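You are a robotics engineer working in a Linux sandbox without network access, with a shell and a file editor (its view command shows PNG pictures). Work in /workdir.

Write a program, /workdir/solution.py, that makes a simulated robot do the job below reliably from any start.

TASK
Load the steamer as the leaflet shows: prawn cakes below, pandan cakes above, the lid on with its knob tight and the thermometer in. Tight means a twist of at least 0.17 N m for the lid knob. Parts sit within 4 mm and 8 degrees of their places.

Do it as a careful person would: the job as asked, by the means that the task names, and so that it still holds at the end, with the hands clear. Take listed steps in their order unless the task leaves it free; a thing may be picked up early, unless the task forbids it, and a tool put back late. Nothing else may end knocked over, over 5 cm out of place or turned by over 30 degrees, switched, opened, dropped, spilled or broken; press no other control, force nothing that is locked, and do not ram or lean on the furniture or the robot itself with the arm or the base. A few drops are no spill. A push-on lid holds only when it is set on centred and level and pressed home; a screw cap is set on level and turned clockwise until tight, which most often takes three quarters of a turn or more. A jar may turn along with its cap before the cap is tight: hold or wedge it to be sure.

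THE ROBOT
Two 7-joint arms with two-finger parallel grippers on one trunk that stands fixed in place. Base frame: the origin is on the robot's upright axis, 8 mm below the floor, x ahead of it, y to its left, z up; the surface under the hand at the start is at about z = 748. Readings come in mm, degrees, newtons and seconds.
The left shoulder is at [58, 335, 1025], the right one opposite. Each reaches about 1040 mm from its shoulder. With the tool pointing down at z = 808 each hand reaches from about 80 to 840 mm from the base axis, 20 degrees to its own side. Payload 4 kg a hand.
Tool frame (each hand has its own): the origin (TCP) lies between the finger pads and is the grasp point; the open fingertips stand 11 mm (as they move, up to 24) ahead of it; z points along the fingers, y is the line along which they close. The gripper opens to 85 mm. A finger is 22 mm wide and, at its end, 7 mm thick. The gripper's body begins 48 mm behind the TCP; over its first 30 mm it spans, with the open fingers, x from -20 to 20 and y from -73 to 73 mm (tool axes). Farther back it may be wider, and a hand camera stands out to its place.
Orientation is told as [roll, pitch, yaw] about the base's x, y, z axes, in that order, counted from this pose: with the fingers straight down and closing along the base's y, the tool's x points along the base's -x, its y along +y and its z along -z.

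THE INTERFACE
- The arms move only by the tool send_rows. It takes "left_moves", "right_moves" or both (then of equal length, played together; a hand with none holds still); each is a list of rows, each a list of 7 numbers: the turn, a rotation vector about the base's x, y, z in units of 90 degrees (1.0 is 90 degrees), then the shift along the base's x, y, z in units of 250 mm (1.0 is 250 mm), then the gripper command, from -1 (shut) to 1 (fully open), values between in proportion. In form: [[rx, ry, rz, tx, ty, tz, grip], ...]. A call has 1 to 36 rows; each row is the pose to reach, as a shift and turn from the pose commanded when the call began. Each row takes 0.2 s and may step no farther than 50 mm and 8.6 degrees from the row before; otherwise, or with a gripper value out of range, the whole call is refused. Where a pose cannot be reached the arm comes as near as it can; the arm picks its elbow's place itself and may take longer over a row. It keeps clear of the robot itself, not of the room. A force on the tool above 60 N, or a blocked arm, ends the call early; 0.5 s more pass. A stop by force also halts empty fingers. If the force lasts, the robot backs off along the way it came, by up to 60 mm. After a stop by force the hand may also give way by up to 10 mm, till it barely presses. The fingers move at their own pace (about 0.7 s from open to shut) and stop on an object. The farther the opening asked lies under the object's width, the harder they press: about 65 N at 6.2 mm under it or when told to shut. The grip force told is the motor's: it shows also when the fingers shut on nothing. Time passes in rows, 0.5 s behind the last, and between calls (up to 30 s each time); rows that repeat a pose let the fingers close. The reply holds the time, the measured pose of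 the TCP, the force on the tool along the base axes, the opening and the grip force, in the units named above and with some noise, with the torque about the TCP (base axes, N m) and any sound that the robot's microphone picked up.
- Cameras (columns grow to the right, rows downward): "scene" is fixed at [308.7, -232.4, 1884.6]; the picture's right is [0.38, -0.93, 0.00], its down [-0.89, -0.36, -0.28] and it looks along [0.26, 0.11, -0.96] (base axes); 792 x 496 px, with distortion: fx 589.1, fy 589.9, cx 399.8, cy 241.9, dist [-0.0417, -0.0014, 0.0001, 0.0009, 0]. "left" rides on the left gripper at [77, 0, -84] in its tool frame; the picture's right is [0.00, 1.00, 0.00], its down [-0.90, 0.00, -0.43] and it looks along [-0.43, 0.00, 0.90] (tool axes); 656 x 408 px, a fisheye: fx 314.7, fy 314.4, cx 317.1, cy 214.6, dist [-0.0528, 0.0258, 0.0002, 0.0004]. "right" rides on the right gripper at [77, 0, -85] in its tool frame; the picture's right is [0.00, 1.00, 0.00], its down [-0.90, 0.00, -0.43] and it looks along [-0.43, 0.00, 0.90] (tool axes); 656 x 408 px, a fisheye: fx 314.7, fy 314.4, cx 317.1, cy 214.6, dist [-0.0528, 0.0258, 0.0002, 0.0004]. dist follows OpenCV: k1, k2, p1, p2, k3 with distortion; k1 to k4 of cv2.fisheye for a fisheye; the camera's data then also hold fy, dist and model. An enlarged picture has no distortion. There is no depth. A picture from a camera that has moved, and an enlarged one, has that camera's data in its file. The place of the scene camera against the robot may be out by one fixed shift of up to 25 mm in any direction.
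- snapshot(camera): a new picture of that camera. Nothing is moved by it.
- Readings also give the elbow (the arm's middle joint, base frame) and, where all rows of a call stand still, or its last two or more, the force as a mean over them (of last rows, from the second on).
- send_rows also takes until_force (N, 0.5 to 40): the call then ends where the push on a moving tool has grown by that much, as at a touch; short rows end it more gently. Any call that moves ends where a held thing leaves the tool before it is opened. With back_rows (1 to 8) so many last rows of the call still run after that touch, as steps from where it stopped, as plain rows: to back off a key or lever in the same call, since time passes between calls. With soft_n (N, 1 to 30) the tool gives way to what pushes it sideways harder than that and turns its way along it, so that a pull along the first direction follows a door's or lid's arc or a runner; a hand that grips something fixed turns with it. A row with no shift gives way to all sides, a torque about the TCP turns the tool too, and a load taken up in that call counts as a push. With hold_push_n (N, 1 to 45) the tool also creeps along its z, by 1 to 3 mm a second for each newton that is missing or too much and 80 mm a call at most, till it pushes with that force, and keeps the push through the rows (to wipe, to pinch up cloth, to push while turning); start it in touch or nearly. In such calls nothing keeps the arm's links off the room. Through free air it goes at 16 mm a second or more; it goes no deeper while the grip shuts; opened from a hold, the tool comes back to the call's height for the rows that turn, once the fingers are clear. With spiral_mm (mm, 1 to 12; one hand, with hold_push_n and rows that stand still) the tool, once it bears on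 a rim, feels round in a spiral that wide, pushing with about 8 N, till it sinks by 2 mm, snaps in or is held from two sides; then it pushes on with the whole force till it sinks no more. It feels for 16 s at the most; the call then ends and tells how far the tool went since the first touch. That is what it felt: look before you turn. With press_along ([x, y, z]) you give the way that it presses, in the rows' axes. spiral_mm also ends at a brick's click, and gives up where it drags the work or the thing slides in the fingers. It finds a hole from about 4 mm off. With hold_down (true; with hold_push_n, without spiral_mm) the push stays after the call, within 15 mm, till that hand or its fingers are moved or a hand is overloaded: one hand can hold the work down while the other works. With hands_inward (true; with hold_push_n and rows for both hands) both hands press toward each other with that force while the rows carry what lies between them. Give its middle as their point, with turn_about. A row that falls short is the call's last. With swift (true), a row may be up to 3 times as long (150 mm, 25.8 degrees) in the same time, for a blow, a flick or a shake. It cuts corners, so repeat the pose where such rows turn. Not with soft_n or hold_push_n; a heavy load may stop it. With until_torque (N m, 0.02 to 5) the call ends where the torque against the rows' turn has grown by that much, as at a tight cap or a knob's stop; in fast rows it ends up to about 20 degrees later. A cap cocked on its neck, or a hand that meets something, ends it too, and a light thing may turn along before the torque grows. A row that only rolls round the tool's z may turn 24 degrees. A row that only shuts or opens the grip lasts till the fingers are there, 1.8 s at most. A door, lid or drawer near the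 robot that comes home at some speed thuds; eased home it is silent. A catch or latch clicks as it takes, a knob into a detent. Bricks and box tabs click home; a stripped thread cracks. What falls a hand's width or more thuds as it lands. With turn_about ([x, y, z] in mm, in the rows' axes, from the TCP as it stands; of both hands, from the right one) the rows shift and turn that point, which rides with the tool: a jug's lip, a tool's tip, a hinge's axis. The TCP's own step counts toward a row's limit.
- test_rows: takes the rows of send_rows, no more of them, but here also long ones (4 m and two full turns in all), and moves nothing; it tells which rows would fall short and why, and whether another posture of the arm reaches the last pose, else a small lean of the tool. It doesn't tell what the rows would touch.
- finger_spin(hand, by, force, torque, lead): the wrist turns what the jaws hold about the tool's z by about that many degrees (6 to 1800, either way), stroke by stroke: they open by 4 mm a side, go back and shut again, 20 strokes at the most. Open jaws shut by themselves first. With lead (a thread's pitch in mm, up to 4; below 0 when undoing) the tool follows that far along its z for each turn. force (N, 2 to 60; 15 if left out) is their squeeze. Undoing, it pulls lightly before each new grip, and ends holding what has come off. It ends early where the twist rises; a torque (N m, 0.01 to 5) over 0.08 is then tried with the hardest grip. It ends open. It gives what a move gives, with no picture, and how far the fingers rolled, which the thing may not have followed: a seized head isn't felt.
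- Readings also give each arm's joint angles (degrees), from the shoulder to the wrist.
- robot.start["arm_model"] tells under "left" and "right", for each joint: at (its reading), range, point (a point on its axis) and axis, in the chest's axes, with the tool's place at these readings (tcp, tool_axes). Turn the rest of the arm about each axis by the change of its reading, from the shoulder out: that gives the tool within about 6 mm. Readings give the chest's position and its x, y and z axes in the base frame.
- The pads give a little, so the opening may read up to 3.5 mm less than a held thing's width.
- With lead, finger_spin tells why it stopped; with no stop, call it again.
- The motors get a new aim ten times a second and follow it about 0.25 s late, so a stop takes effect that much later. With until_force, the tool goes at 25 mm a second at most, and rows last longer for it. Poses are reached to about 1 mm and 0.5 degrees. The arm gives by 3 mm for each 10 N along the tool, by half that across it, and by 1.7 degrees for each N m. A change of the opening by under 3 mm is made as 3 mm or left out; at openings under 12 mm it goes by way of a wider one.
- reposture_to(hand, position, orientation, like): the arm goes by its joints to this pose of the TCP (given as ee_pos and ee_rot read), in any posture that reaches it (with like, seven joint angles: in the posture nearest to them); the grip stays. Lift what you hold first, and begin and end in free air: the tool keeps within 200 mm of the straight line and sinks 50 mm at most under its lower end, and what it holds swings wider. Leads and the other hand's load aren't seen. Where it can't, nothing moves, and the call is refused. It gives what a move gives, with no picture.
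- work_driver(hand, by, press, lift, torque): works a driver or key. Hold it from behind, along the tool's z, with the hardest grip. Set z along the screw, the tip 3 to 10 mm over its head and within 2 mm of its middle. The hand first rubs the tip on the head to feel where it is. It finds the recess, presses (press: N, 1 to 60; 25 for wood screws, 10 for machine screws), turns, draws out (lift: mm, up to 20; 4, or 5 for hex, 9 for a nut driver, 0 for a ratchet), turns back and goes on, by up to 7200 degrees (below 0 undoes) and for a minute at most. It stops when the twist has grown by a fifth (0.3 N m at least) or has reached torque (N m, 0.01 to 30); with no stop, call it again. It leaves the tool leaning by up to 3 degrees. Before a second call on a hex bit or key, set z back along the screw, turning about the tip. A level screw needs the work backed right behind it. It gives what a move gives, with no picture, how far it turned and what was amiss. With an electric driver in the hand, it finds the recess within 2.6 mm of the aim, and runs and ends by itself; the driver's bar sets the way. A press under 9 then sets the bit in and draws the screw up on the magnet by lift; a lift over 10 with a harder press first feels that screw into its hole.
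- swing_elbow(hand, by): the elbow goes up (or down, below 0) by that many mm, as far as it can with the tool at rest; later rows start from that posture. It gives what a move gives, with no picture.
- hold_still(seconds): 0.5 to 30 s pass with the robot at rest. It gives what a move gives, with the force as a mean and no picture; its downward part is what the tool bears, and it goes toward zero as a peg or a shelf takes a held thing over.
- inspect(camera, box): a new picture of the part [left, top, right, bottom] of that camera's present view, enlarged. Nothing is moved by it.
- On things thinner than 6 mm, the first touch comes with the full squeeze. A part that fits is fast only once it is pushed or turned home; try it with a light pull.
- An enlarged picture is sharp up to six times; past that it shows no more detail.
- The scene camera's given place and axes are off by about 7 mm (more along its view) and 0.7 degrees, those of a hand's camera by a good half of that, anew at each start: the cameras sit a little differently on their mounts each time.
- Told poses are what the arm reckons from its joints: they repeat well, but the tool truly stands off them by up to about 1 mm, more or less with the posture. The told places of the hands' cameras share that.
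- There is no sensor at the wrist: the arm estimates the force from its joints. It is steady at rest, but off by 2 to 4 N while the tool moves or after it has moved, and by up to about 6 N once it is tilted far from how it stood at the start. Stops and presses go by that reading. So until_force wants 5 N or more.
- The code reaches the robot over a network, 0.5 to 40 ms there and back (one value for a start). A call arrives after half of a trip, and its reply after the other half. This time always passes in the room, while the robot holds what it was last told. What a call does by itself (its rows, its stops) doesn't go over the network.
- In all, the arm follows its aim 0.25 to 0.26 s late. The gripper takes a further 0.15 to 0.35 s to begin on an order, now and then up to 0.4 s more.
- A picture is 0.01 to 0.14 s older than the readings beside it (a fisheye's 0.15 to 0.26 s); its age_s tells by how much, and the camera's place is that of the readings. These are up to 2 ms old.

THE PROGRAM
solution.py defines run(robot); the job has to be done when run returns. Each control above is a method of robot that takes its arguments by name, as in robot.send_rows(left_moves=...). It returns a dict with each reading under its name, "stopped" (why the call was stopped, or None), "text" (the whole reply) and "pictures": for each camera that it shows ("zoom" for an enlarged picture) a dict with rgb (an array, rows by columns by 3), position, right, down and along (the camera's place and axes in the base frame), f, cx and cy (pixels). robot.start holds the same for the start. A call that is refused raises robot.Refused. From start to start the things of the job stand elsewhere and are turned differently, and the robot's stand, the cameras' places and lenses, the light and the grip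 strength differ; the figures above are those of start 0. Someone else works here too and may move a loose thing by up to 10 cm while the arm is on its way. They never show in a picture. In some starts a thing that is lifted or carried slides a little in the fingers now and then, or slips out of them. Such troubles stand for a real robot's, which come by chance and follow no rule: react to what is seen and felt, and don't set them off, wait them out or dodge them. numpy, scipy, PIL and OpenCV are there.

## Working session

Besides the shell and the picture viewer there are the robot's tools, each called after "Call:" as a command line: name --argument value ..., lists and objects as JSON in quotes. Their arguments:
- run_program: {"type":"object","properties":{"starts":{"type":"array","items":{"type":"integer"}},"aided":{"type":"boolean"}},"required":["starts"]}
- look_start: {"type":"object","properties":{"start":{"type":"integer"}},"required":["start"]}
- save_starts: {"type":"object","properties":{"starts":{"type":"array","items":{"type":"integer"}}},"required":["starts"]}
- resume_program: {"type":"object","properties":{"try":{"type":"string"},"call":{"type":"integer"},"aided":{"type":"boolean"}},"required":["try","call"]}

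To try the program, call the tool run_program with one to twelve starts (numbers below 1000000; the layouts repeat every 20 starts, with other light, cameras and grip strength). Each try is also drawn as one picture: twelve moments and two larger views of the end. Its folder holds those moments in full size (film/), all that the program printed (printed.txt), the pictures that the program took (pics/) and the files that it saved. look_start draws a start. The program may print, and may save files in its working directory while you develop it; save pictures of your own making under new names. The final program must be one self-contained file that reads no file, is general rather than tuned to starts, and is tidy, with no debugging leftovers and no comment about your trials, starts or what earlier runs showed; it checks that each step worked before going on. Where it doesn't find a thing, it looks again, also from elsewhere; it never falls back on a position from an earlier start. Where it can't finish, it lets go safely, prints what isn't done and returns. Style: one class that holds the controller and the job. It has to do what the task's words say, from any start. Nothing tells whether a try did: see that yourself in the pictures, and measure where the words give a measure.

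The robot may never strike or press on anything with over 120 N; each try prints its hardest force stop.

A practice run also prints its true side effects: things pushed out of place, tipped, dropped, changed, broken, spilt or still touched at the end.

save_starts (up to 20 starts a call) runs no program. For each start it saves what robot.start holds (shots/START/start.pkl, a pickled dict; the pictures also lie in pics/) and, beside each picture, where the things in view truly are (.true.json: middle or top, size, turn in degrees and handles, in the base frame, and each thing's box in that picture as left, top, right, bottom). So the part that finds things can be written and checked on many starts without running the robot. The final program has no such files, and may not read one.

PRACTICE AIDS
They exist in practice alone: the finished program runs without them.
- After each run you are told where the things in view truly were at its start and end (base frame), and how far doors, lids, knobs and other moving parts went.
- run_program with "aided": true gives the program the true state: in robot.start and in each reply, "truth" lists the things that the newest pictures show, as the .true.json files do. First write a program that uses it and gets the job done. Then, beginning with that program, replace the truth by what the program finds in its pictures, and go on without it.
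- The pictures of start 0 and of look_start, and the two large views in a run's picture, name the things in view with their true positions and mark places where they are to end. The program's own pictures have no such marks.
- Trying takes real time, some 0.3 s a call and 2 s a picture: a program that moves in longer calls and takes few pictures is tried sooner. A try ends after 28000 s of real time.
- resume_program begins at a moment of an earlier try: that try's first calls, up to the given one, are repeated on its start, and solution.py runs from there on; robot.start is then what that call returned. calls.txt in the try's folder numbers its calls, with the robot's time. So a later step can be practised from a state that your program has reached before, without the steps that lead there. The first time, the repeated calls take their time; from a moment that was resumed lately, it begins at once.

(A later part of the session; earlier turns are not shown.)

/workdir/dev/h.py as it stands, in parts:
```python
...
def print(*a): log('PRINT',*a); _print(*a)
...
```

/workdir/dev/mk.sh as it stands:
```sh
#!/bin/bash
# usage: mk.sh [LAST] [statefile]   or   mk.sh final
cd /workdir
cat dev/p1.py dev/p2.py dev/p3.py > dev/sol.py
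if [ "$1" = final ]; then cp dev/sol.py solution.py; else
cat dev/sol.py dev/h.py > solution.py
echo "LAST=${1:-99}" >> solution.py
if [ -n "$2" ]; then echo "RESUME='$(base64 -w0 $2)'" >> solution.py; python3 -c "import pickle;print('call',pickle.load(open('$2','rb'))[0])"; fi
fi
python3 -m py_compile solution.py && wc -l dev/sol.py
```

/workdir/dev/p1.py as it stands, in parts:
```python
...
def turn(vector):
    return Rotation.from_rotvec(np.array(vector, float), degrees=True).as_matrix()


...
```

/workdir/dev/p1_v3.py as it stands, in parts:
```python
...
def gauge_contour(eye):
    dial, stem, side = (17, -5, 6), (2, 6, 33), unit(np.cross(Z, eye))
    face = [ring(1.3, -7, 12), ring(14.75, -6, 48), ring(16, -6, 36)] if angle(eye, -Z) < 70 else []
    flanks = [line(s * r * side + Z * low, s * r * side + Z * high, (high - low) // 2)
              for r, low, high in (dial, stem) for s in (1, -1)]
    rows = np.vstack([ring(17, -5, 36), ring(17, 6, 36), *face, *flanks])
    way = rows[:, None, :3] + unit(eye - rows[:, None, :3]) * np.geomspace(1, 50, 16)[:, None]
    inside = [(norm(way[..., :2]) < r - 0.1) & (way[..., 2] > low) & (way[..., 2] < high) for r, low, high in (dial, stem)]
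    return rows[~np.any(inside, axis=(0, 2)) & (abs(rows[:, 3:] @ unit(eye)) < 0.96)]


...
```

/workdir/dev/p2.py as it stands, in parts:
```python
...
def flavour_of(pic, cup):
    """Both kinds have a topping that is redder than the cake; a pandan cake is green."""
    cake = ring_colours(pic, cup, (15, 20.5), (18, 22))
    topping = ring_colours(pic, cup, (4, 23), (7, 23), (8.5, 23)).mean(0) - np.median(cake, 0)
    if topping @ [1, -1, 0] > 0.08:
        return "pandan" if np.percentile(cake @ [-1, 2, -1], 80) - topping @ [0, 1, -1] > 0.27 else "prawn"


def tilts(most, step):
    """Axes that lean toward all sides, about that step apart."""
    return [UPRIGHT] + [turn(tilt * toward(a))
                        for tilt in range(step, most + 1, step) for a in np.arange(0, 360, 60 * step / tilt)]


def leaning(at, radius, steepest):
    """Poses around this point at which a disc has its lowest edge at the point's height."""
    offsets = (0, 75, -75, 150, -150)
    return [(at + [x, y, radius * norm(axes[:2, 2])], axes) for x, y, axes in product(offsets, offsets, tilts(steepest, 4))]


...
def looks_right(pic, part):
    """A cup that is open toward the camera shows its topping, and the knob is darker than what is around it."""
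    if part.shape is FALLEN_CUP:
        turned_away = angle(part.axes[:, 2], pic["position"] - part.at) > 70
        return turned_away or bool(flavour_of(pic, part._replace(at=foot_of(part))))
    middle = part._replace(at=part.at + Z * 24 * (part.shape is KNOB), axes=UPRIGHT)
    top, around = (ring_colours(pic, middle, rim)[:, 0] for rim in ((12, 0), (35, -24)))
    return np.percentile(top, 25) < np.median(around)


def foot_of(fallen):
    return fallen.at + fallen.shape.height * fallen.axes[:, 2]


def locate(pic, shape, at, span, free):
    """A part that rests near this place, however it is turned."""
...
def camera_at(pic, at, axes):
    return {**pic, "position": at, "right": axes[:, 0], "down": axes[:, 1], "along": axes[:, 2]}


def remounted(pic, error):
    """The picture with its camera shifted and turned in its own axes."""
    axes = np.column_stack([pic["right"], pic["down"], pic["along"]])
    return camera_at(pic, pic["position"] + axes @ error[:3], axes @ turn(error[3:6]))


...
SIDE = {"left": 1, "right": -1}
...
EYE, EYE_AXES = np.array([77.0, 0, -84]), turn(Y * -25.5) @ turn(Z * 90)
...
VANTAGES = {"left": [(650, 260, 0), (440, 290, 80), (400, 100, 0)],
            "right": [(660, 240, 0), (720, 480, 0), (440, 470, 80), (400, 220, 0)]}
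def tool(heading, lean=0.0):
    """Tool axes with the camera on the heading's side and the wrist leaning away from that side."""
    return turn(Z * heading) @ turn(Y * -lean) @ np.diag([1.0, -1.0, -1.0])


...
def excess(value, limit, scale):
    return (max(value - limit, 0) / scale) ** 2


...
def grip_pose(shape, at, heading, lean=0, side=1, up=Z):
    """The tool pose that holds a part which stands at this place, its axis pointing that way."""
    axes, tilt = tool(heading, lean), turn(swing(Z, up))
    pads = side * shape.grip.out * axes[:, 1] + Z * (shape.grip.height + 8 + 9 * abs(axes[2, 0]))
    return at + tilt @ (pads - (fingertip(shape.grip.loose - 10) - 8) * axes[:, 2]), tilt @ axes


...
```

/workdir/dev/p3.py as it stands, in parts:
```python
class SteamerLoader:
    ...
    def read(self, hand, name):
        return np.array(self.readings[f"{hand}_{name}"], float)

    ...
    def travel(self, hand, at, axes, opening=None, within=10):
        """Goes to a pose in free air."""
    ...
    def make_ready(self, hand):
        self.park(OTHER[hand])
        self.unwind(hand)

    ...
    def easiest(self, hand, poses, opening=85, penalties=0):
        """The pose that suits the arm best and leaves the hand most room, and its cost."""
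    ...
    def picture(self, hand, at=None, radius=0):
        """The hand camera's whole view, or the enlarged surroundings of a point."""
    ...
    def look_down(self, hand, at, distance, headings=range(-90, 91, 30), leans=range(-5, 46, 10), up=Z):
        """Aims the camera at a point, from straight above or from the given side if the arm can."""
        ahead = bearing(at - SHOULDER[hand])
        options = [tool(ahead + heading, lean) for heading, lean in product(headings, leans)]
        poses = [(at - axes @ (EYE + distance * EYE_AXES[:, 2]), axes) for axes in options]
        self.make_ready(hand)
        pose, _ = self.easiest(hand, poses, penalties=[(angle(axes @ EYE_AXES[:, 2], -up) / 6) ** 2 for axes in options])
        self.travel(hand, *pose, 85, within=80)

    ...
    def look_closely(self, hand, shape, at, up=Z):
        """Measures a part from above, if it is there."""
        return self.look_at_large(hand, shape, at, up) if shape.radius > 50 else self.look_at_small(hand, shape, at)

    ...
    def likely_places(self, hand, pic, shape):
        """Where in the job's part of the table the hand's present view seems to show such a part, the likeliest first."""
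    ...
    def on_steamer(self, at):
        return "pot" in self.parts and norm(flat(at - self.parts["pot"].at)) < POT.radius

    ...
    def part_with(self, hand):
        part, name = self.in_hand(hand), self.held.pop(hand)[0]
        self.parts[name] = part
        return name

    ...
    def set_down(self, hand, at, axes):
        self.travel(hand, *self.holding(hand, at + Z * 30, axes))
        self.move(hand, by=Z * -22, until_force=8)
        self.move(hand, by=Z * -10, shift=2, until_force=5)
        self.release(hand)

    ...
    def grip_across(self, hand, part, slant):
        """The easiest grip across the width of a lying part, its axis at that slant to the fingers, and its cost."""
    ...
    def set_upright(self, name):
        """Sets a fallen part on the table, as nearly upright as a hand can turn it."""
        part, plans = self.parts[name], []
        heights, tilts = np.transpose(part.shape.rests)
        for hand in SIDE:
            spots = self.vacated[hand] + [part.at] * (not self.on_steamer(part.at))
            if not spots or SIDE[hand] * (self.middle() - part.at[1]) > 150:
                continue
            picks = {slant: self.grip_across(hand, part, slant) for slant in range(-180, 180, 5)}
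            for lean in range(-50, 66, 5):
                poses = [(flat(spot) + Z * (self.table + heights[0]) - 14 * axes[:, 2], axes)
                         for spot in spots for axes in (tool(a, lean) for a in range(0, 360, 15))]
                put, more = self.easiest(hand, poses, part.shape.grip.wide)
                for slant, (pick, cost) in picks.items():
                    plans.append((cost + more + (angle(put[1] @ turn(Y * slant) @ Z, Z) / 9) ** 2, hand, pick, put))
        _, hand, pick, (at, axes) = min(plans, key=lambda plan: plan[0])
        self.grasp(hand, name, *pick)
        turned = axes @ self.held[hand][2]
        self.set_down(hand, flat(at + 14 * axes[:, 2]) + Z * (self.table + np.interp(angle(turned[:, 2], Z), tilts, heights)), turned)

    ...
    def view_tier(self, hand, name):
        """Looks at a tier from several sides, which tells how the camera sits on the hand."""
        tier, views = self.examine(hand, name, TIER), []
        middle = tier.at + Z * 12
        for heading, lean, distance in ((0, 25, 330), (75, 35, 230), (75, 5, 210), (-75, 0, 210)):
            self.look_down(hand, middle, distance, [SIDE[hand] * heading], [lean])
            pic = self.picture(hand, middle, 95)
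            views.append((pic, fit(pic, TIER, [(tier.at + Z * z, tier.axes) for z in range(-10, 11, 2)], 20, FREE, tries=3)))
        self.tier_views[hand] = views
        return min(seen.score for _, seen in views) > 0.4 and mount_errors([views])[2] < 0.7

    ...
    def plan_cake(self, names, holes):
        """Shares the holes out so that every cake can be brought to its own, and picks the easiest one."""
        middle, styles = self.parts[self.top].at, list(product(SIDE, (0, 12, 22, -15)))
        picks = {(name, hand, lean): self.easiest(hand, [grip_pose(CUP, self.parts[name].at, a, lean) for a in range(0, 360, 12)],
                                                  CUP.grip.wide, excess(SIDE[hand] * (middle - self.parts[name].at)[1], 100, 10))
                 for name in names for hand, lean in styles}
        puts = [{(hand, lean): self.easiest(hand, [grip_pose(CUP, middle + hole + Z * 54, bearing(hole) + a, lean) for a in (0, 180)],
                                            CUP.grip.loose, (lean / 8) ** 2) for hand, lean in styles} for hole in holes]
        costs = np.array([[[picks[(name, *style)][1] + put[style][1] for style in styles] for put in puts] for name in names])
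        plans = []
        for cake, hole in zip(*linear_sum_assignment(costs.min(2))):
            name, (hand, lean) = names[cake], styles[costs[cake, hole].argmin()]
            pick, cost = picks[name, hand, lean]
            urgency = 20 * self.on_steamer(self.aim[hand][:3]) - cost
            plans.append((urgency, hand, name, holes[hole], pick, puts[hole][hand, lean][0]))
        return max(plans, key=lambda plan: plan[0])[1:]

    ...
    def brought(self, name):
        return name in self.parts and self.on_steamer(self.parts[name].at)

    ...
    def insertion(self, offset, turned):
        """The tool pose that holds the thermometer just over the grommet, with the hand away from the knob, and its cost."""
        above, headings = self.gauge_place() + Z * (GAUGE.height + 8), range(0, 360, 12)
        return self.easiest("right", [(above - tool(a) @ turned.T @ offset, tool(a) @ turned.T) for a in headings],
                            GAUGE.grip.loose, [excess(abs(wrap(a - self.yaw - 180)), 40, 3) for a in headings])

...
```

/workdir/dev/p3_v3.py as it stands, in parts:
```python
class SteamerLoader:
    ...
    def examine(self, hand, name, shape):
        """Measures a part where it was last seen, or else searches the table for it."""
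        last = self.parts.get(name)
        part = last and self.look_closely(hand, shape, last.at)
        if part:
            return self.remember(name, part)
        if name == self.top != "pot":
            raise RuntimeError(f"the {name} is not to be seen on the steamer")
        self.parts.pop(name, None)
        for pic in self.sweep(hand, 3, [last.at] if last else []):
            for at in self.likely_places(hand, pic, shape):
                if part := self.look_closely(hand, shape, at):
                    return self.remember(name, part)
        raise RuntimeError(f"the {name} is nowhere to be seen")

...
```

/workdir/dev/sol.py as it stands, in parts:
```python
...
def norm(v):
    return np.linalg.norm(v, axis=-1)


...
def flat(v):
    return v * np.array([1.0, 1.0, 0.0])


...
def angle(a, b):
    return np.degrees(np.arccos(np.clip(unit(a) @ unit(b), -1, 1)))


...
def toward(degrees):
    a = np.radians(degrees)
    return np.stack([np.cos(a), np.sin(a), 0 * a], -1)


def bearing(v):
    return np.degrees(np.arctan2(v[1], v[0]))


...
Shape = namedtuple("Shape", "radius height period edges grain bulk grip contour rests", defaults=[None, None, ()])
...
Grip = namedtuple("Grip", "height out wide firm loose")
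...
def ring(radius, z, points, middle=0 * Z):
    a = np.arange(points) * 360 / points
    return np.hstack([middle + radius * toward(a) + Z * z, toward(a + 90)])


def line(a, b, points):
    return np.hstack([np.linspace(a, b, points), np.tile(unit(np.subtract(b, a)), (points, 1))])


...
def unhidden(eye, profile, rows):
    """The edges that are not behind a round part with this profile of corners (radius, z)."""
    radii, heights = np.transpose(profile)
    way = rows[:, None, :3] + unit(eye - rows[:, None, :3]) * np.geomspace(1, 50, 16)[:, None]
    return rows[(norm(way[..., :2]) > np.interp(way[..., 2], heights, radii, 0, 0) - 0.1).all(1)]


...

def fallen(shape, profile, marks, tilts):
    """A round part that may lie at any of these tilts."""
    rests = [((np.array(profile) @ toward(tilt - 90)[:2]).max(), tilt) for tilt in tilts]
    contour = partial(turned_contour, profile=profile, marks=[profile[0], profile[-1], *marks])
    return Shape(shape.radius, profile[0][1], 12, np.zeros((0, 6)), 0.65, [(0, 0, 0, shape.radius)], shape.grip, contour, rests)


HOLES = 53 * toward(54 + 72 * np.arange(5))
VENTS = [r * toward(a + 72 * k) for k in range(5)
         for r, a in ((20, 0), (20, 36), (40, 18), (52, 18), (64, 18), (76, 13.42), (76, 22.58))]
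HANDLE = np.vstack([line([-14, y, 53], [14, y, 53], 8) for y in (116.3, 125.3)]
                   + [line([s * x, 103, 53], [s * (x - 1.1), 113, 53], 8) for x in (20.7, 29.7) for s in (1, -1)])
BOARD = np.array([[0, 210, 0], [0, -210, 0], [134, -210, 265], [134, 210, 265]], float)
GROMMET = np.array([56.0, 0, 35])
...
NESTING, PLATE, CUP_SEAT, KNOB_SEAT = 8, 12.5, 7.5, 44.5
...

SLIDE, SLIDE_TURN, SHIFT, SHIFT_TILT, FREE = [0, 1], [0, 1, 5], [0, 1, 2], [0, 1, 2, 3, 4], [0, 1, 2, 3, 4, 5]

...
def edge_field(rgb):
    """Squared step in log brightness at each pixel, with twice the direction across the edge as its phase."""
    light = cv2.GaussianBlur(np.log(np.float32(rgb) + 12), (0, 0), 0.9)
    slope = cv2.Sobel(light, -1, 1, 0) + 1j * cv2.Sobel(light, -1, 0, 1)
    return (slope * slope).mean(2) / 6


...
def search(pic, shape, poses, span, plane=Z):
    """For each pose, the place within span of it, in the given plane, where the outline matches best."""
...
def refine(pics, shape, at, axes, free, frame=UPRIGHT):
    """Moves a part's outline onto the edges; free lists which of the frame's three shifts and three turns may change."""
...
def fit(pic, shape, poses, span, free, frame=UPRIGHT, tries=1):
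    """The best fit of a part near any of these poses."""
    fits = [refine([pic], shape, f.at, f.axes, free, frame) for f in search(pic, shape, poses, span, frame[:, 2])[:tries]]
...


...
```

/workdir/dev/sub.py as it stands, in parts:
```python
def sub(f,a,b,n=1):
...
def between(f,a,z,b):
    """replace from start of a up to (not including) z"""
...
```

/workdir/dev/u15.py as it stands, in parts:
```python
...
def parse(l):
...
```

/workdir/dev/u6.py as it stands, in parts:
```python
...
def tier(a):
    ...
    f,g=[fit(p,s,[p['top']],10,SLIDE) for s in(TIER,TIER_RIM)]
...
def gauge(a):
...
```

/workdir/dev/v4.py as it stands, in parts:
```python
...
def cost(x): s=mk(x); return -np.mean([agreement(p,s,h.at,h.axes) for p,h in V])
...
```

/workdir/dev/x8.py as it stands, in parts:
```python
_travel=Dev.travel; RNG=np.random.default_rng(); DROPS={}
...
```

```bash
cd /workdir/dev && cp p1.py p1_v7.py && cp p2.py p2_v7.py && cp p3.py p3_v7.py && cat sub.py && awk 'length>120{print FILENAME":"FNR": "$0}' p1.py p2.py p3.py; cat x8.py; cat h.py; cat res.py
```

```text
def sub(f,a,b,n=1):
    f='/workdir/dev/'+f+'.py'; s=open(f).read(); assert s.count(a)==n,(f,a,s.count(a)); open(f,'w').write(s.replace(a,b))
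def between(f,a,z,b):
    """replace from start of a up to (not including) z"""
    f='/workdir/dev/'+f+'.py'; s=open(f).read(); assert s.count(a)==1,(f,a,s.count(a)); i=s.index(a); j=s.index(z,i+len(a)); open(f,'w').write(s[:i]+b+s[j:])
p1.py:119:     rows = unhidden(eye, [(17, -5), (17, 6), (2, 6), (2, 33)], np.vstack([ring(17, -5, 36), ring(17, 6, 36), *face, *flanks]))
p1.py:152:     return Shape(shape.radius, profile[0][1], 12, np.zeros((0, 6)), 0.65, [(0, 0, 0, shape.radius)], shape.grip, contour, rests)
p1.py:166: POT = Shape(97, 76, 180, np.vstack([ring(92.9, 76, 50), ring(95.1, 76, 50), HANDLE, HANDLE * [1, -1, 1, 1, -1, 1]]), 0.8,
p1.py:168: TIER = Shape(97, 46, 72, np.vstack([ring(92.9, 46, 50), ring(95.1, 46, 50)] + [ring(17, PLATE, 24, hole) for hole in HOLES]
p1.py:173: LID = Shape(96, 52, 360, np.vstack([ring(95.6, 9, 50), ring(89.4, 9, 50), ring(9.9, 40, 24), ring(7.9, 0, 24, GROMMET)]), 0.8,
p1.py:175: KNOBBED_LID = LID._replace(edges=np.vstack([LID.edges[LID.edges[:, 2] < 40], ring(15.9, 66, 36)]), bulk=LID.bulk + [(0, 0, 69, 18)])
p1.py:251:         pic[shrink] = edge_field(cv2.resize(pic["rgb"], None, fx=1 / shrink, fy=1 / shrink, interpolation=cv2.INTER_AREA))
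p1.py:328:     """Moves a part's outline onto the edges; free lists which of the frame's three shifts and three turns may change."""
p1.py:349:     fits = [refine([pic], shape, f.at, f.axes, free, frame) for f in search(pic, shape, poses, span, frame[:, 2])[:tries]]
p2.py:30:     return [(at + [x, y, radius * norm(axes[:2, 2])], axes) for x, y, axes in product(offsets, offsets, tilts(steepest, 4))]
p2.py:102:     return max((refine(pics, part.shape, part.at + d * sight, part.axes, FREE) for d in range(-8, 9, 4)), key=lambda f: f.score)
p2.py:109:     twists, free = (range(-4, 5, 2), FREE) if part.shape is TIER else ([0], SHIFT_TILT if part.shape is LID else SHIFT + [4])
p2.py:112:         poses = [(pads + pivot @ (part.at - pads) + slide * axes[:, 2], pivot @ part.axes) for pivot, slide in product(pivots, slides)]
p3.py:172:             cramp = sum(excess(10, gaps[group].min(), 1) + excess(10, unknown[group].min(), 1.4) for group in (finger, ~finger))
p3.py:186:             view = remounted(camera_at(self.robot.start["pictures"][hand], tcp + axes @ EYE, axes @ EYE_AXES), self.mount[hand])
p3.py:199:         pose, _ = self.easiest(hand, poses, penalties=[(angle(axes @ EYE_AXES[:, 2], -up) / 6) ** 2 for axes in options])
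p3.py:205:         views = [(change + view) * [1, SIDE[hand], SIDE[hand]] + Y * self.middle() for change in changes for view in VANTAGES[hand]]
p3.py:287:         """Where in the job's part of the table the hand's present view seems to show such a part, the likeliest first."""
p3.py:302:         return next(filter(None, (self.look_closely(hand, shape, at) for at in self.likely_places(hand, pic, shape))), None)
p3.py:320:         """Measures the steamer's uppermost part. Where that has moved by more than its play, the rest has gone along."""
p3.py:329:             self.parts.update({name: part._replace(at=part.at + shift) for name, part in self.parts.items() if self.on_steamer(part.at)})
p3.py:488:         self.set_down(hand, flat(at + 14 * axes[:, 2]) + Z * (self.table + np.interp(angle(turned[:, 2], Z), tilts, heights)), turned)
p3.py:507:             views.append((pic, fit(pic, TIER, [(tier.at + Z * z, tier.axes) for z in range(-10, 11, 2)], 20, FREE, tries=3)))
p3.py:549:         holes = [hole for hole in (HOLES + Z * CUP_SEAT) @ tier.axes.T if all(norm(tier.at + hole - at) > 20 for at in loaded)]
p3.py:569:         picks = {(name, hand, lean): self.easiest(hand, [grip_pose(CUP, self.parts[name].at, a, lean) for a in range(0, 360, 12)],
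p3.py:570:                                                   CUP.grip.wide, excess(SIDE[hand] * (middle - self.parts[name].at)[1], 100, 10))
p3.py:572:         puts = [{(hand, lean): self.easiest(hand, [grip_pose(CUP, middle + hole + Z * 54, bearing(hole) + a, lean) for a in (0, 180)],
p3.py:573:                                             CUP.grip.loose, (lean / 8) ** 2) for hand, lean in styles} for hole in holes]
p3.py:574:         costs = np.array([[[picks[(name, *style)][1] + put[style][1] for style in styles] for put in puts] for name in names])
p3.py:620:         self.parts = {name: part for name, part in self.parts.items() if flavour not in name or not self.on_steamer(part.at)}
p3.py:771:         """The tool pose that holds the thermometer just over the grommet, with the hand away from the knob, and its cost."""
p3.py:777:         """How to stand the thermometer on its edge where another part has left room: the tool's axes, the dial's place, the cost."""
p3.py:782:             plans.append((put and put[1], gauge.at, cost + droop + (self.grip_across("right", gauge, -75)[1] if put else 0)))
p3.py:788:         seen = fit(self.picture("right", place, 40), GAUGE, [(place + Z * z, tool(0)) for z in range(0, 21, 2)], 3, SHIFT, tries=11)
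p3.py:802:                 plans.append((cost + self.insertion(14 * Z, turn(Y * slant))[1] + ((slant + 75) / 8) ** 2, pick, slant, None))

_travel=Dev.travel; RNG=np.random.default_rng(); DROPS={}
def travel(s,h,at,axes,opening=None):
    k=S.get('step')
    if h in s.held and sys._getframe(1).f_code.co_name=='carry' and s.parts[s.held[h][0]].shape.radius>50 and not DROPS.get(k) and k>3:
        DROPS[k]=1; goal=coordinates(at-overreach(h,at,axes),axes,bearing(at-SHOULDER[h])); way=s.route(h,goal)
        way=[r for a,b in zip([s.aim[h],*way],way) for r in steps(a,b,8,8)]
        d=RNG.uniform(40,170); off=s.held[h][1]
        D=[norm(flat(w[:3]+pose_at(w)[1]@off-s.parts['pot'].at)) for w in way]; n=int(np.argmin(abs(np.array(D)-d)))
        s.play(h,way[n%4:n+1:4]); log('DROP',s.held[h][0],'d %.0f'%D[n]); _print('drop at %.0f'%D[n])
        s.opening[h]=s.parts[s.held[h][0]].shape.grip.wide; s.play(h,[way[n]]*2+way[n:n+10:3]); s.part_with(h); raise RuntimeError('dropped')
    return _travel(s,h,at,axes,opening)
Dev.travel=travel
_st=Dev.straighten_lid
def straighten_lid(s):
    if not DROPS.get('st'):
        DROPS['st']=1; lid=s.examine_top('right',KNOBBED_LID); knob=lid.at+Z*KNOB_SEAT-s.sunk()
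        pose,_=s.easiest('right',[grip_pose(KNOB,knob+Z*24,a,l) for a in range(-90,91,15) for l in(0,12)],48)
        s.travel('right',*pose,48); s.move('right',by=Z*-24); s.set_opening('right',30); s.move('right',by=Z*13,shift=4)
        d=RNG.uniform(4,12); s.move('right',by=d*toward(RNG.uniform(0,360))); s.move('right',by=Z*-4); s.set_opening('right',48); s.move('right',by=Z*30); _print('lid off by %.0f'%d)
    return _st(s)
Dev.straighten_lid=straighten_lid


# ======== development harness
import sys, time, pickle, traceback
np.set_printoptions(precision=1,suppress=True,linewidth=220)
T0=time.time(); LOG=open('log.txt','w',1); _print=print; S={'n':0,'truth':None,'me':None,'calls':0}
def log(*a): _print('%4.0f %5.0f #%d'%(time.time()-T0,S['me'].readings['time_s'] if S['me'] else 0,S['calls']),*a,file=LOG)
def print(*a): log('PRINT',*a); _print(*a)
NAMES={id(POT):'steamer pot',id(TIER):'steamer tier',id(CUP):'cake',id(LID):'steamer lid',id(KNOBBED_LID):'steamer lid',id(KNOB):'lid knob',id(GAUGE):'thermometer',id(FALLEN_CUP):' cake',id(FALLEN_KNOB):' knob',id(LEAFLET):'leaflet'}
def versus(f):
    n=NAMES.get(id(f.shape),'?'); c=f.at+f.axes[:,2]*(15 if f.shape is GAUGE else f.shape.height/2+3*(f.shape.height<0))
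    L=[t for t in S['truth'] or [] if t['name'].endswith(n)]
    s='%s %s yaw %.1f tilt %.1f score %.2f'%(n,f.at,bearing(f.axes[:,0]),angle(f.axes[:,2],-Z if f.shape is GAUGE else Z),f.score)
    if L:
        t=min(L,key=lambda t:norm(c-t['centre'])); s+=' ERR %s yaw %.1f ttilt %d'%(c-t['centre'],wrap(bearing(f.axes[:,0])-t['yaw'],f.shape.period) if f.shape.period>12 else 0,t['tilt'])
    return s
def wrapf(name):
    g=globals()[name]
    def w(*a,**k):
        r=g(*a,**k); c=sys._getframe(1).f_code.co_name
        if c not in('locate','<listcomp>') or name=='locate': log('   ',name,c,versus(r))
        return r
    globals()[name]=w
wrapf('fit'); wrapf('locate')
class Counted:
    def __init__(s,r): s.r=r; s.start=r.start; s.Refused=r.Refused
    def __getattr__(s,k):
        def f(**kw): S['calls']+=1; return getattr(s.r,k)(**kw)
        return f
class Dev(SteamerLoader):
    def play(s,h,stops,*a,**k):
        f=sys._getframe(1); c=f.f_code.co_name+'<'+f.f_back.f_code.co_name
        try: return super().play(h,stops,*a,**k)
        finally:
            r=s.readings; ex=[l[:160] for l in r['text'].split('\n') if not l.startswith(('stops so','left_','right_','chest','time_s','left joints','right joints','stopped'))]
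            e=coordinates(*s.pose(h),stops[-1][6])-stops[-1]
            log(h[0],c,s.pose(h)[0],'h%.0f l%.0f'%(s.aim[h][6],norm(s.aim[h][3:6])),'e',e[:3],'%.1f'%norm(e[3:]),'F',s.read(h,'contact_force'),'M%.2f'%s.read(h,'moment')[2],'o',r[h+'_opening'],r[h+'_gripper_force'],'j',np.round(r[h+'_joint angles']).astype(int),(r['stopped'] or '')[:110],ex or '',*(['GIVE',(s.pose('right')[0]-s.aim['right'][:3])[:2],s.read('right','contact_force')[0],'S%.0f'%s.screwed] if 'round_knob' in c else []))
    def picture(s,h,*a):
        p=super().picture(h,*a); S['n']+=1; c=sys._getframe(1).f_code.co_name
        q={k:v for k,v in p.items() if k!='rgb'}; q['png']=cv2.imencode('.png',p['rgb'])[1]; q['truth']=S['truth']; q['table']=s.table; q['held']=s.in_hand(h)[1:3] if h in s.held else None; q['top']=s.parts[s.top][1:3] if s.top in s.parts else None
        pickle.dump(q,open('p%03d.pkl'%S['n'],'wb')); log('PIC',S['n'],h,c); return p
    def state(s):
        d={k:v for k,v in s.__dict__.items() if k not in('robot','readings','tier_views')}
        d['parts']={n:(NAMES[id(p.shape)],*p[1:]) for n,p in s.parts.items()}; d['lens']={h:{k:v for k,v in s.robot.start['pictures'][h].items() if k!='rgb'} for h in SIDE}; return d
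    def persist(s,step,tries):
        S['step']=S.get('step',-1)+1; pickle.dump((S['calls'],S['step'],s.state()),open('state%d.pkl'%S['step'],'wb'))
        log('STEP',S['step'],getattr(step,'func',step).__name__); r=super().persist(step,tries)
        if S['step']==2:
            log('table',s.table,s.mount,'clutter',len(s.clutter))
            for n,p in s.parts.items(): log('   ',n,p.at,'%.2f'%p.score)
        return r
    def job(s): return super().job()[S.get('step',-1)+1:LAST]
    def let_go(s,h):
        if sys.exc_info()[1]: log('TRACE',[f.name for f in traceback.extract_tb(sys.exc_info()[2])],sys.exc_info()[1])
        return super().let_go(h)
LAST=99; RESUME=None
def run(robot):
    r=Counted(robot)
    for k in('snapshot','inspect'):
        def f(k=k,**kw):
            S['calls']+=1; x=getattr(robot,k)(**kw); S['truth']=x.get('truth'); return x
        setattr(r,k,f)
    me=S['me']=Dev(r)
    if RESUME:
        import base64; R=pickle.loads(base64.b64decode(RESUME))
        S['calls'],step,d=R if isinstance(R,tuple) else R[min(R,key=lambda t:abs(t-robot.start['time_s']))]
        S['step']=step-1; sh={NAMES[id(x)]:x for x in(POT,TIER,CUP,KNOBBED_LID,LID,KNOB,GAUGE,LEAFLET)}
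        r.start=dict(r.start,pictures={h:dict(v,rgb=np.zeros((408,656,3),np.uint8)) for h,v in d.pop('lens').items()})
        d['parts']={n:Found(sh[p[0]],*p[1:]) for n,p in d['parts'].items()}; me.__dict__.update(d)
        if 'last' in d: globals()['LAST']=d['last']
        if 'slipped' in d: h=d['slipped']; me.parts[me.handled]=me.parts[me.handled]._replace(at=me.pose(h)[0]-Z*35); me.let_go(h)
    try: me.run()
    except Exception: log(traceback.format_exc()); raise
    log('END cpu',time.process_time())
"""end state per run, from the pictures' truth (aided) """
import sys,glob,re
for run in sys.argv[1:]:
    for d in sorted(glob.glob(f'/workdir/runs/{run}*')):
        step=0; out=[]
        for l in open(d+'/log.txt'):
            if ' STEP ' in l: step=int(l.split('STEP')[1].split()[0])
            if ' PRINT ' in l: out.append('%d%s %s'%(step,l.split()[2],l.split('PRINT')[1].strip().replace('Setback: ','')[:60]))
        print(d.split('/')[-1],l.split()[:3],*out,sep='; ')
```

```bash
cd /workdir/dev && cat > ed.py <<'EOF'
from sub import *
# ---- p1
sub('p1','''    rows = unhidden(eye, [(17, -5), (17, 6), (2, 6), (2, 33)], np.vstack([ring(17, -5, 36), ring(17, 6, 36), *face, *flanks]))
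''','''    rows = np.vstack([ring(17, -5, 36), ring(17, 6, 36), *face, *flanks])
    rows = unhidden(eye, [(17, -5), (17, 6), (2, 6), (2, 33)], rows)
''')
between('p1','def fallen(shape, profile, marks, tilts):','HOLES = 53','''def fallen(shape, profile, marks, angles):
    """A round part that may lie tilted by any of these angles."""
    rests = [((np.array(profile) @ toward(tilt - 90)[:2]).max(), tilt) for tilt in angles]
    contour = partial(turned_contour, profile=profile, marks=[profile[0], profile[-1], *marks])
    return Shape(shape.radius, profile[0][1], period=12, edges=NO_EDGES, grain=0.65,
                 bulk=[(0, 0, 0, shape.radius)], grip=shape.grip, contour=contour, rests=rests)


NO_EDGES = np.zeros((0, 6))
''')
between('p1','POT = Shape(97','SLIDE, SLIDE_TURN,','''POT = Shape(97, 76, period=180, grain=0.8,
            edges=np.vstack([ring(92.9, 76, 50), ring(95.1, 76, 50), HANDLE, HANDLE * [1, -1, 1, 1, -1, 1]]),
            bulk=[(0, 0, 76, 97), (0, 100, 58, 30), (0, -100, 58, 30)])
TIER = Shape(97, 46, period=72, grain=0.8,
             edges=np.vstack([ring(92.9, 46, 50), ring(95.1, 46, 50), *(ring(17, PLATE, 24, hole) for hole in HOLES),
                              *(ring(1.8, PLATE, 4, vent) for vent in VENTS)]),
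             bulk=[(0, 0, 46, 97)], grip=Grip(24, 94, 25, 0, 20))
CUP = Shape(24, 26, period=12, grain=0.3,
            edges=np.vstack([ring(23.35, 26, 60), ring(21.75, 26, 48)]), contour=cup_contour,
            bulk=[(0, 0, 26, 24)], grip=Grip(14.5, 0, 62, 45, 54))
LID = Shape(96, 52, period=360, grain=0.8,
            edges=np.vstack([ring(95.6, 9, 50), ring(89.4, 9, 50), ring(9.9, 40, 24), ring(7.9, 0, 24, GROMMET)]),
            bulk=[(0, 0, 10, 96), (0, 0, 22, 80), (0, 0, 52, 10), (*GROMMET, 8)], grip=Grip(25.5, 0, 45, 0, 40))
KNOBBED_LID = LID._replace(edges=np.vstack([LID.edges[LID.edges[:, 2] < 40], ring(15.9, 66, 36)]),
                           bulk=LID.bulk + [(0, 0, 69, 18)])
KNOB = Shape(18, 24, period=12, grain=0.3,
             edges=ring(15.9, 24, 60), contour=partial(belly, radius=16.8, z=12.2, bend=0, points=28),
             bulk=[(0, 0, 24, 18)], grip=Grip(9, 0, 50, 30, 48))
GAUGE = Shape(17, 36, period=12, grain=0.7,
              edges=NO_EDGES, contour=gauge_contour, rests=[(6, 0), (40, 180), (16.2, 90), (17.3, 118)],
              bulk=[(0, 0, 0, 17)], grip=Grip(0, 0, 46, 28, 42))
FALLEN_CUP = fallen(CUP, [(15.5, -20), (15.5, -14.1), (19.6, -14), (22.9, -10.6), (23.6, -4.4), (23.6, 6)],
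                    [(13.4, -20), (22, 6)], np.linspace(0, 180, 14))
FALLEN_KNOB = fallen(KNOB, [(11, -18), (11, -11), (17, -6), (17, 4), (16, 6)], [], range(60, 181, 15))
LEAFLET = Shape(210, 265, period=360, grain=3,
                edges=np.vstack([line(BOARD[k - 1], BOARD[k], 30) for k in range(4)]),
                bulk=[(x, y, min(2 * x, 265), 14) for x in range(10, 200, 20) for y in range(-200, 201, 20)])

# Which of three shifts and three turns a fit may change.
''')
sub('p1','''        pic[shrink] = edge_field(cv2.resize(pic["rgb"], None, fx=1 / shrink, fy=1 / shrink, interpolation=cv2.INTER_AREA))
''','''        small = cv2.resize(pic["rgb"], None, fx=1 / shrink, fy=1 / shrink, interpolation=cv2.INTER_AREA)
        pic[shrink] = edge_field(small)
''')
sub('p1','''"""Moves a part's outline onto the edges; free lists which of the frame's three shifts and three turns may change."""''','''"""Moves a part's outline onto the edges, by the free shifts and turns along the frame's axes."""''')
sub('p1','''    fits = [refine([pic], shape, f.at, f.axes, free, frame) for f in search(pic, shape, poses, span, frame[:, 2])[:tries]]
''','''    rough = search(pic, shape, poses, span, frame[:, 2])
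    fits = [refine([pic], shape, f.at, f.axes, free, frame) for f in rough[:tries]]
''')
# ---- p2
sub('p2','''    offsets = (0, 75, -75, 150, -150)
    return [(at + [x, y, radius * norm(axes[:2, 2])], axes) for x, y, axes in product(offsets, offsets, tilts(steepest, 4))]
''','''    offsets = product((0, 75, -75, 150, -150), repeat=2)
    return [(at + [x, y, radius * norm(axes[:2, 2])], axes) for (x, y), axes in product(offsets, tilts(steepest, 4))]
''')
sub('p2','''    return max((refine(pics, part.shape, part.at + d * sight, part.axes, FREE) for d in range(-8, 9, 4)), key=lambda f: f.score)
''','''    fits = [refine(pics, part.shape, part.at + d * sight, part.axes, FREE) for d in range(-8, 9, 4)]
    return max(fits, key=lambda f: f.score)
''')
sub('p2','''    twists, free = (range(-4, 5, 2), FREE) if part.shape is TIER else ([0], SHIFT_TILT if part.shape is LID else SHIFT + [4])
''','''    twists = range(-4, 5, 2) if part.shape is TIER else [0]
    free = FREE if part.shape is TIER else SHIFT_TILT if part.shape is LID else SHIFT + [4]
''')
sub('p2','''part.axes) for pivot, slide in product(pivots, slides)]''','''part.axes)
                 for pivot, slide in product(pivots, slides)]''')
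sub('p2','''def foot_of(fallen):
    return fallen.at + fallen.shape.height * fallen.axes[:, 2]


''','')
sub('p2','''        return turned_away or bool(flavour_of(pic, part._replace(at=foot_of(part))))''','''        return turned_away or bool(flavour_of(pic, part._replace(at=part.at + part.shape.height * part.axes[:, 2])))''')
# ---- p3
sub('p3','''            cramp = sum(excess(10, gaps[group].min(), 1) + excess(10, unknown[group].min(), 1.4) for group in (finger, ~finger))
''','''            cramp = sum(excess(10, gaps[group].min(), 1) + excess(10, unknown[group].min(), 1.4)
                        for group in (finger, ~finger))
''')
sub('p3','''            view = remounted(camera_at(self.robot.start["pictures"][hand], tcp + axes @ EYE, axes @ EYE_AXES), self.mount[hand])
''','''            view = camera_at(self.robot.start["pictures"][hand], tcp + axes @ EYE, axes @ EYE_AXES)
            view = remounted(view, self.mount[hand])
''')
sub('p3','''        self.make_ready(hand)
        pose, _ = self.easiest(hand, poses, penalties=[(angle(axes @ EYE_AXES[:, 2], -up) / 6) ** 2 for axes in options])
''','''        slants = [(angle(axes @ EYE_AXES[:, 2], -up) / 6) ** 2 for axes in options]
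        self.make_ready(hand)
        pose, _ = self.easiest(hand, poses, penalties=slants)
''')
sub('p3','''+ Y * self.middle() for change in changes for view in VANTAGES[hand]]''','''+ Y * self.middle()
                 for change in changes for view in VANTAGES[hand]]''')
sub('p3','''"""Where in the job's part of the table the hand's present view seems to show such a part, the likeliest first."""''','''"""Where within reach the hand's present view seems to show such a part, the likeliest place first."""''')
sub('p3','''        return next(filter(None, (self.look_closely(hand, shape, at) for at in self.likely_places(hand, pic, shape))), None)
''','''        for at in self.likely_places(hand, pic, shape):
            if part := self.look_closely(hand, shape, at):
                return part
''')
sub('p3','''"""Measures the steamer's uppermost part. Where that has moved by more than its play, the rest has gone along."""''','''"""Measures the steamer's uppermost part. If that has moved by more than its play, the rest went along."""''')
sub('p3','''            self.parts.update({name: part._replace(at=part.at + shift) for name, part in self.parts.items() if self.on_steamer(part.at)})
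''','''            self.parts.update({name: part._replace(at=part.at + shift)
                               for name, part in self.parts.items() if self.on_steamer(part.at)})
''')
sub('p3','heights, tilts = np.transpose(part.shape.rests)','heights, angles = np.transpose(part.shape.rests)')
sub('p3','''        self.set_down(hand, flat(at + 14 * axes[:, 2]) + Z * (self.table + np.interp(angle(turned[:, 2], Z), tilts, heights)), turned)
''','''        height = np.interp(angle(turned[:, 2], Z), angles, heights)
        self.set_down(hand, flat(at + 14 * axes[:, 2]) + Z * (self.table + height), turned)
''')
sub('p3','''        middle = tier.at + Z * 12
''','''        middle, poses = tier.at + Z * 12, [(tier.at + Z * z, tier.axes) for z in range(-10, 11, 2)]
''')
sub('p3','''fit(pic, TIER, [(tier.at + Z * z, tier.axes) for z in range(-10, 11, 2)], 20, FREE, tries=3)''','''fit(pic, TIER, poses, 20, FREE, tries=3)''')
sub('p3','''        holes = [hole for hole in (HOLES + Z * CUP_SEAT) @ tier.axes.T if all(norm(tier.at + hole - at) > 20 for at in loaded)]
''','''        holes = (HOLES + Z * CUP_SEAT) @ tier.axes.T
        holes = [hole for hole in holes if all(norm(tier.at + hole - at) > 20 for at in loaded)]
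''')
between('p3','''        middle, styles = self.parts[self.top].at, list(product(SIDE, (0, 12, 22, -15)))''','''        return max(plans, key=lambda plan: plan[0])[1:]''','''        def picking(at, hand, lean):
            poses = [grip_pose(CUP, at, a, lean) for a in range(0, 360, 12)]
            return self.easiest(hand, poses, CUP.grip.wide, excess(SIDE[hand] * (middle - at)[1], 100, 10))

        def putting(hole, hand, lean):
            poses = [grip_pose(CUP, middle + hole + Z * 54, bearing(hole) + a, lean) for a in (0, 180)]
            return self.easiest(hand, poses, CUP.grip.loose, (lean / 8) ** 2)

        middle, styles, plans = self.parts[self.top].at, list(product(SIDE, (0, 12, 22, -15))), []
        picks = [[picking(self.parts[name].at, *style) for style in styles] for name in names]
        puts = [[putting(hole, *style) for style in styles] for hole in holes]
        costs = np.array([[[a[1] + b[1] for a, b in zip(pick, put)] for put in puts] for pick in picks])
        for cake, hole in zip(*linear_sum_assignment(costs.min(2))):
            style = costs[cake, hole].argmin()
            hand, (pick, cost), (put, _) = styles[style][0], picks[cake][style], puts[hole][style]
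            urgency = 20 * self.on_steamer(self.aim[hand][:3]) - cost
            plans.append((urgency, hand, names[cake], holes[hole], pick, put))
''')
sub('p3','''        self.parts = {name: part for name, part in self.parts.items() if flavour not in name or not self.on_steamer(part.at)}
''','''        self.parts = {name: part for name, part in self.parts.items() if not (flavour in name and self.brought(name))}
''')
sub('p3','''"""The tool pose that holds the thermometer just over the grommet, with the hand away from the knob, and its cost."""''','''"""The tool pose that holds the thermometer just over the grommet, away from the knob, and its cost."""''')
sub('p3','''"""How to stand the thermometer on its edge where another part has left room: the tool's axes, the dial's place, the cost."""''','''"""How to stand the thermometer on its edge at a free spot: the tool's axes, the dial's place, the cost."""''')
sub('p3','''            plans.append((put and put[1], gauge.at, cost + droop + (self.grip_across("right", gauge, -75)[1] if put else 0)))
''','''            regrip = self.grip_across("right", gauge, -75)[1] if put else 0
            plans.append((put and put[1], gauge.at, cost + droop + regrip))
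''')
sub('p3','''        seen = fit(self.picture("right", place, 40), GAUGE, [(place + Z * z, tool(0)) for z in range(0, 21, 2)], 3, SHIFT, tries=11)
''','''        poses = [(place + Z * z, tool(0)) for z in range(0, 21, 2)]
        seen = fit(self.picture("right", place, 40), GAUGE, poses, 3, SHIFT, tries=11)
''')
EOF
python3 ed.py && awk 'length>120{print FILENAME":"FNR": "$0}' p1.py p2.py p3.py; grep -n foot_of p?.py; ./mk.sh 11
cat > unused.py <<'EOF'
import ast,re,builtins,symtable
src=open('sol.py').read(); t=ast.parse(src)
words=re.findall(r'\w+',src)
from collections import Counter
C=Counter(words)
names=set()
for n in ast.walk(t):
    if isinstance(n,ast.FunctionDef): names.add(n.name)
    if isinstance(n,(ast.Import,ast.ImportFrom)): names|={a.asname or a.name for a in n.names}
    if isinstance(n,ast.Name) and isinstance(n.ctx,ast.Store): names.add(n.id)
    if isinstance(n,ast.Attribute) and isinstance(n.ctx,ast.Store): names.add(n.attr)
print('once',[n for n in names if C[n]<2])
top=symtable.symtable(src,'s','exec'); G={s.get_name() for s in top.get_symbols() if s.is_assigned() or s.is_imported()}
def walk(tb):
    for s in tb.get_symbols():
        if s.is_global() and s.get_name() not in G and not hasattr(builtins,s.get_name()): print('undefined',tb.get_name(),s.get_name())
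        if tb.get_type()=='function' and s.is_local() and (s.get_name() in G or hasattr(builtins,s.get_name())): print('shadow',tb.get_name(),s.get_name())
    for c in tb.get_children(): walk(c)
for c in top.get_children(): walk(c)
for f in ast.walk(t):
    if isinstance(f,ast.FunctionDef):
        st={n.id for n in ast.walk(f) if isinstance(n,ast.Name) and isinstance(n.ctx,ast.Store)}|{a.arg for a in f.args.args}
        ld={n.id for n in ast.walk(f) if isinstance(n,ast.Name) and isinstance(n.ctx,ast.Load)}
        if st-ld-{'_'}: print('unused',f.name,st-ld-{'_'})
cls=[n for n in t.body if isinstance(n,ast.ClassDef)][0]
A={n.name for n in cls.body if isinstance(n,ast.FunctionDef)}|{n.attr for n in ast.walk(cls) if isinstance(n,ast.Attribute) and isinstance(n.ctx,ast.Store)}
print('attrs',{n.attr for n in ast.walk(cls) if isinstance(n,ast.Attribute) and isinstance(n.value,ast.Name) and n.value.id=='self'}-A)
EOF
python3 unused.py
```

```text
p3.py:817:                 plans.append((cost + self.insertion(14 * Z, turn(Y * slant))[1] + ((slant + 75) / 8) ** 2, pick, slant, None))
1572 dev/sol.py
once ['__init__']
shadow angle a
shadow swing a
shadow toward a
shadow ring a
shadow line a
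shadow gauge_contour side
shadow gauge_contour r
shadow gauge_contour s
shadow turned_contour r
shadow turned_contour k
shadow turned_contour side
shadow turned_contour a
shadow genexpr r
shadow genexpr k
shadow project side
shadow ray side
shadow in_sight x
shadow in_sight y
shadow genexpr k
shadow nearest_edges steps
shadow refine k
shadow plan_view steps
shadow circles steps
shadow ring_colours r
shadow tilts a
shadow leaning x
shadow leaning y
shadow lying a
shadow fit_turned a
shadow leaflets_in x
shadow leaflets_in y
shadow leaflets_in a
shadow misfit x
shadow steps a
shadow wrist_of hand
shadow overreach hand
shadow strain hand
shadow hand_points x
shadow hand_points y
shadow gaps_to side
shadow grip_pose side
shadow __init__ hand
shadow read hand
shadow pose hand
shadow reckon hand
shadow play hand
shadow play a
shadow move hand
shadow set_opening hand
shadow grips hand
shadow route hand
shadow travel hand
shadow park hand
shadow unwind hand
shadow make_ready hand
shadow easiest hand
shadow picture hand
shadow look_down hand
shadow sweep hand
shadow sweep x
shadow sweep y
shadow look_closely hand
shadow look_at_small hand
shadow look_at_large hand
shadow look_around hand
shadow likely_places hand
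shadow spot hand
shadow examine hand
shadow examine_top hand
shadow in_hand hand
shadow hold hand
shadow part_with hand
shadow holding hand
shadow close_on hand
shadow grasp hand
shadow regard hand
shadow seat hand
shadow release hand
shadow set_down hand
shadow put_back hand
shadow put_back a
shadow carry hand
shadow carry side
shadow carry a
shadow grip_across hand
shadow grip_across x
shadow set_upright hand
shadow genexpr a
shadow view_tier hand
shadow survey hand
shadow survey k
shadow stack hand
shadow fill hand
shadow plan_cake hand
shadow plan_cake a
shadow picking hand
shadow picking a
shadow putting hand
shadow putting a
shadow load_cake hand
shadow find_cakes hand
shadow check_tier hand
shadow tighten hand
shadow round_knob a
shadow straighten_lid a
shadow insertion a
shadow stand_back hand
shadow let_go hand
shadow persist hand
attrs set()
```

```bash
cd /workdir/dev && cat > ed.py <<'EOF'
from sub import *
import re
sub('p3','''                plans.append((cost + self.insertion(14 * Z, turn(Y * slant))[1] + ((slant + 75) / 8) ** 2, pick, slant, None))
''','''                _, more = self.insertion(14 * Z, turn(Y * slant))
                plans.append((cost + more + ((slant + 75) / 8) ** 2, pick, slant, None))
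''')
for f in('p2','p3','x8','x4'):
    s=open(f+'.py').read(); s,n=re.subn(r'\bsteps\(','waypoints(',s); open(f+'.py','w').write(s); print(f,n)
sub('x8','def travel(s,h,at,axes,opening=None):','def travel(s,h,at,axes,opening=None,**kw):')
sub('x8','return _travel(s,h,at,axes,opening)','return _travel(s,h,at,axes,opening,**kw)')
sub('x8',"s.part_with(h); raise","s.dropped.add(s.part_with(h)); raise")
EOF
python3 ed.py && awk 'length>120{print FILENAME":"FNR": "$0}' p1.py p2.py p3.py; cat x4.py; ./mk.sh 11; cat x8.py >> ../solution.py
```

```text
p2 1
p3 3
x8 1
x4 0

_regard=Dev.regard; RNG=np.random.default_rng(); DROPS={}
def regard(s,h):
    sh=s.parts[s.held[h][0]].shape; k=S['step']
    if sh is KNOB and not DROPS.get(k) or sh is CUP and DROPS.get(k,0)<2 and RNG.random()<0.45:
        DROPS[k]=DROPS.get(k,0)+1; top=s.parts[s.top].at
        if sh is CUP and (RNG.random()<0.7 or not s.vacated[h]): at=top+toward(RNG.uniform(0,360))*RNG.uniform(20,88)+Z*RNG.uniform(75,100)
        else: at=s.vacated[h][0]+Z*RNG.uniform(60,110)
        ax=tool(s.aim[h][6],RNG.uniform(15,45))@s.held[h][2]
        s.travel(h,*s.holding(h,at,ax)); n=s.part_with(h); s.set_opening(h,62); log('DROP',n,at); raise RuntimeError('test drop of '+n)
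    return _regard(s,h)
Dev.regard=regard
1573 dev/sol.py
```

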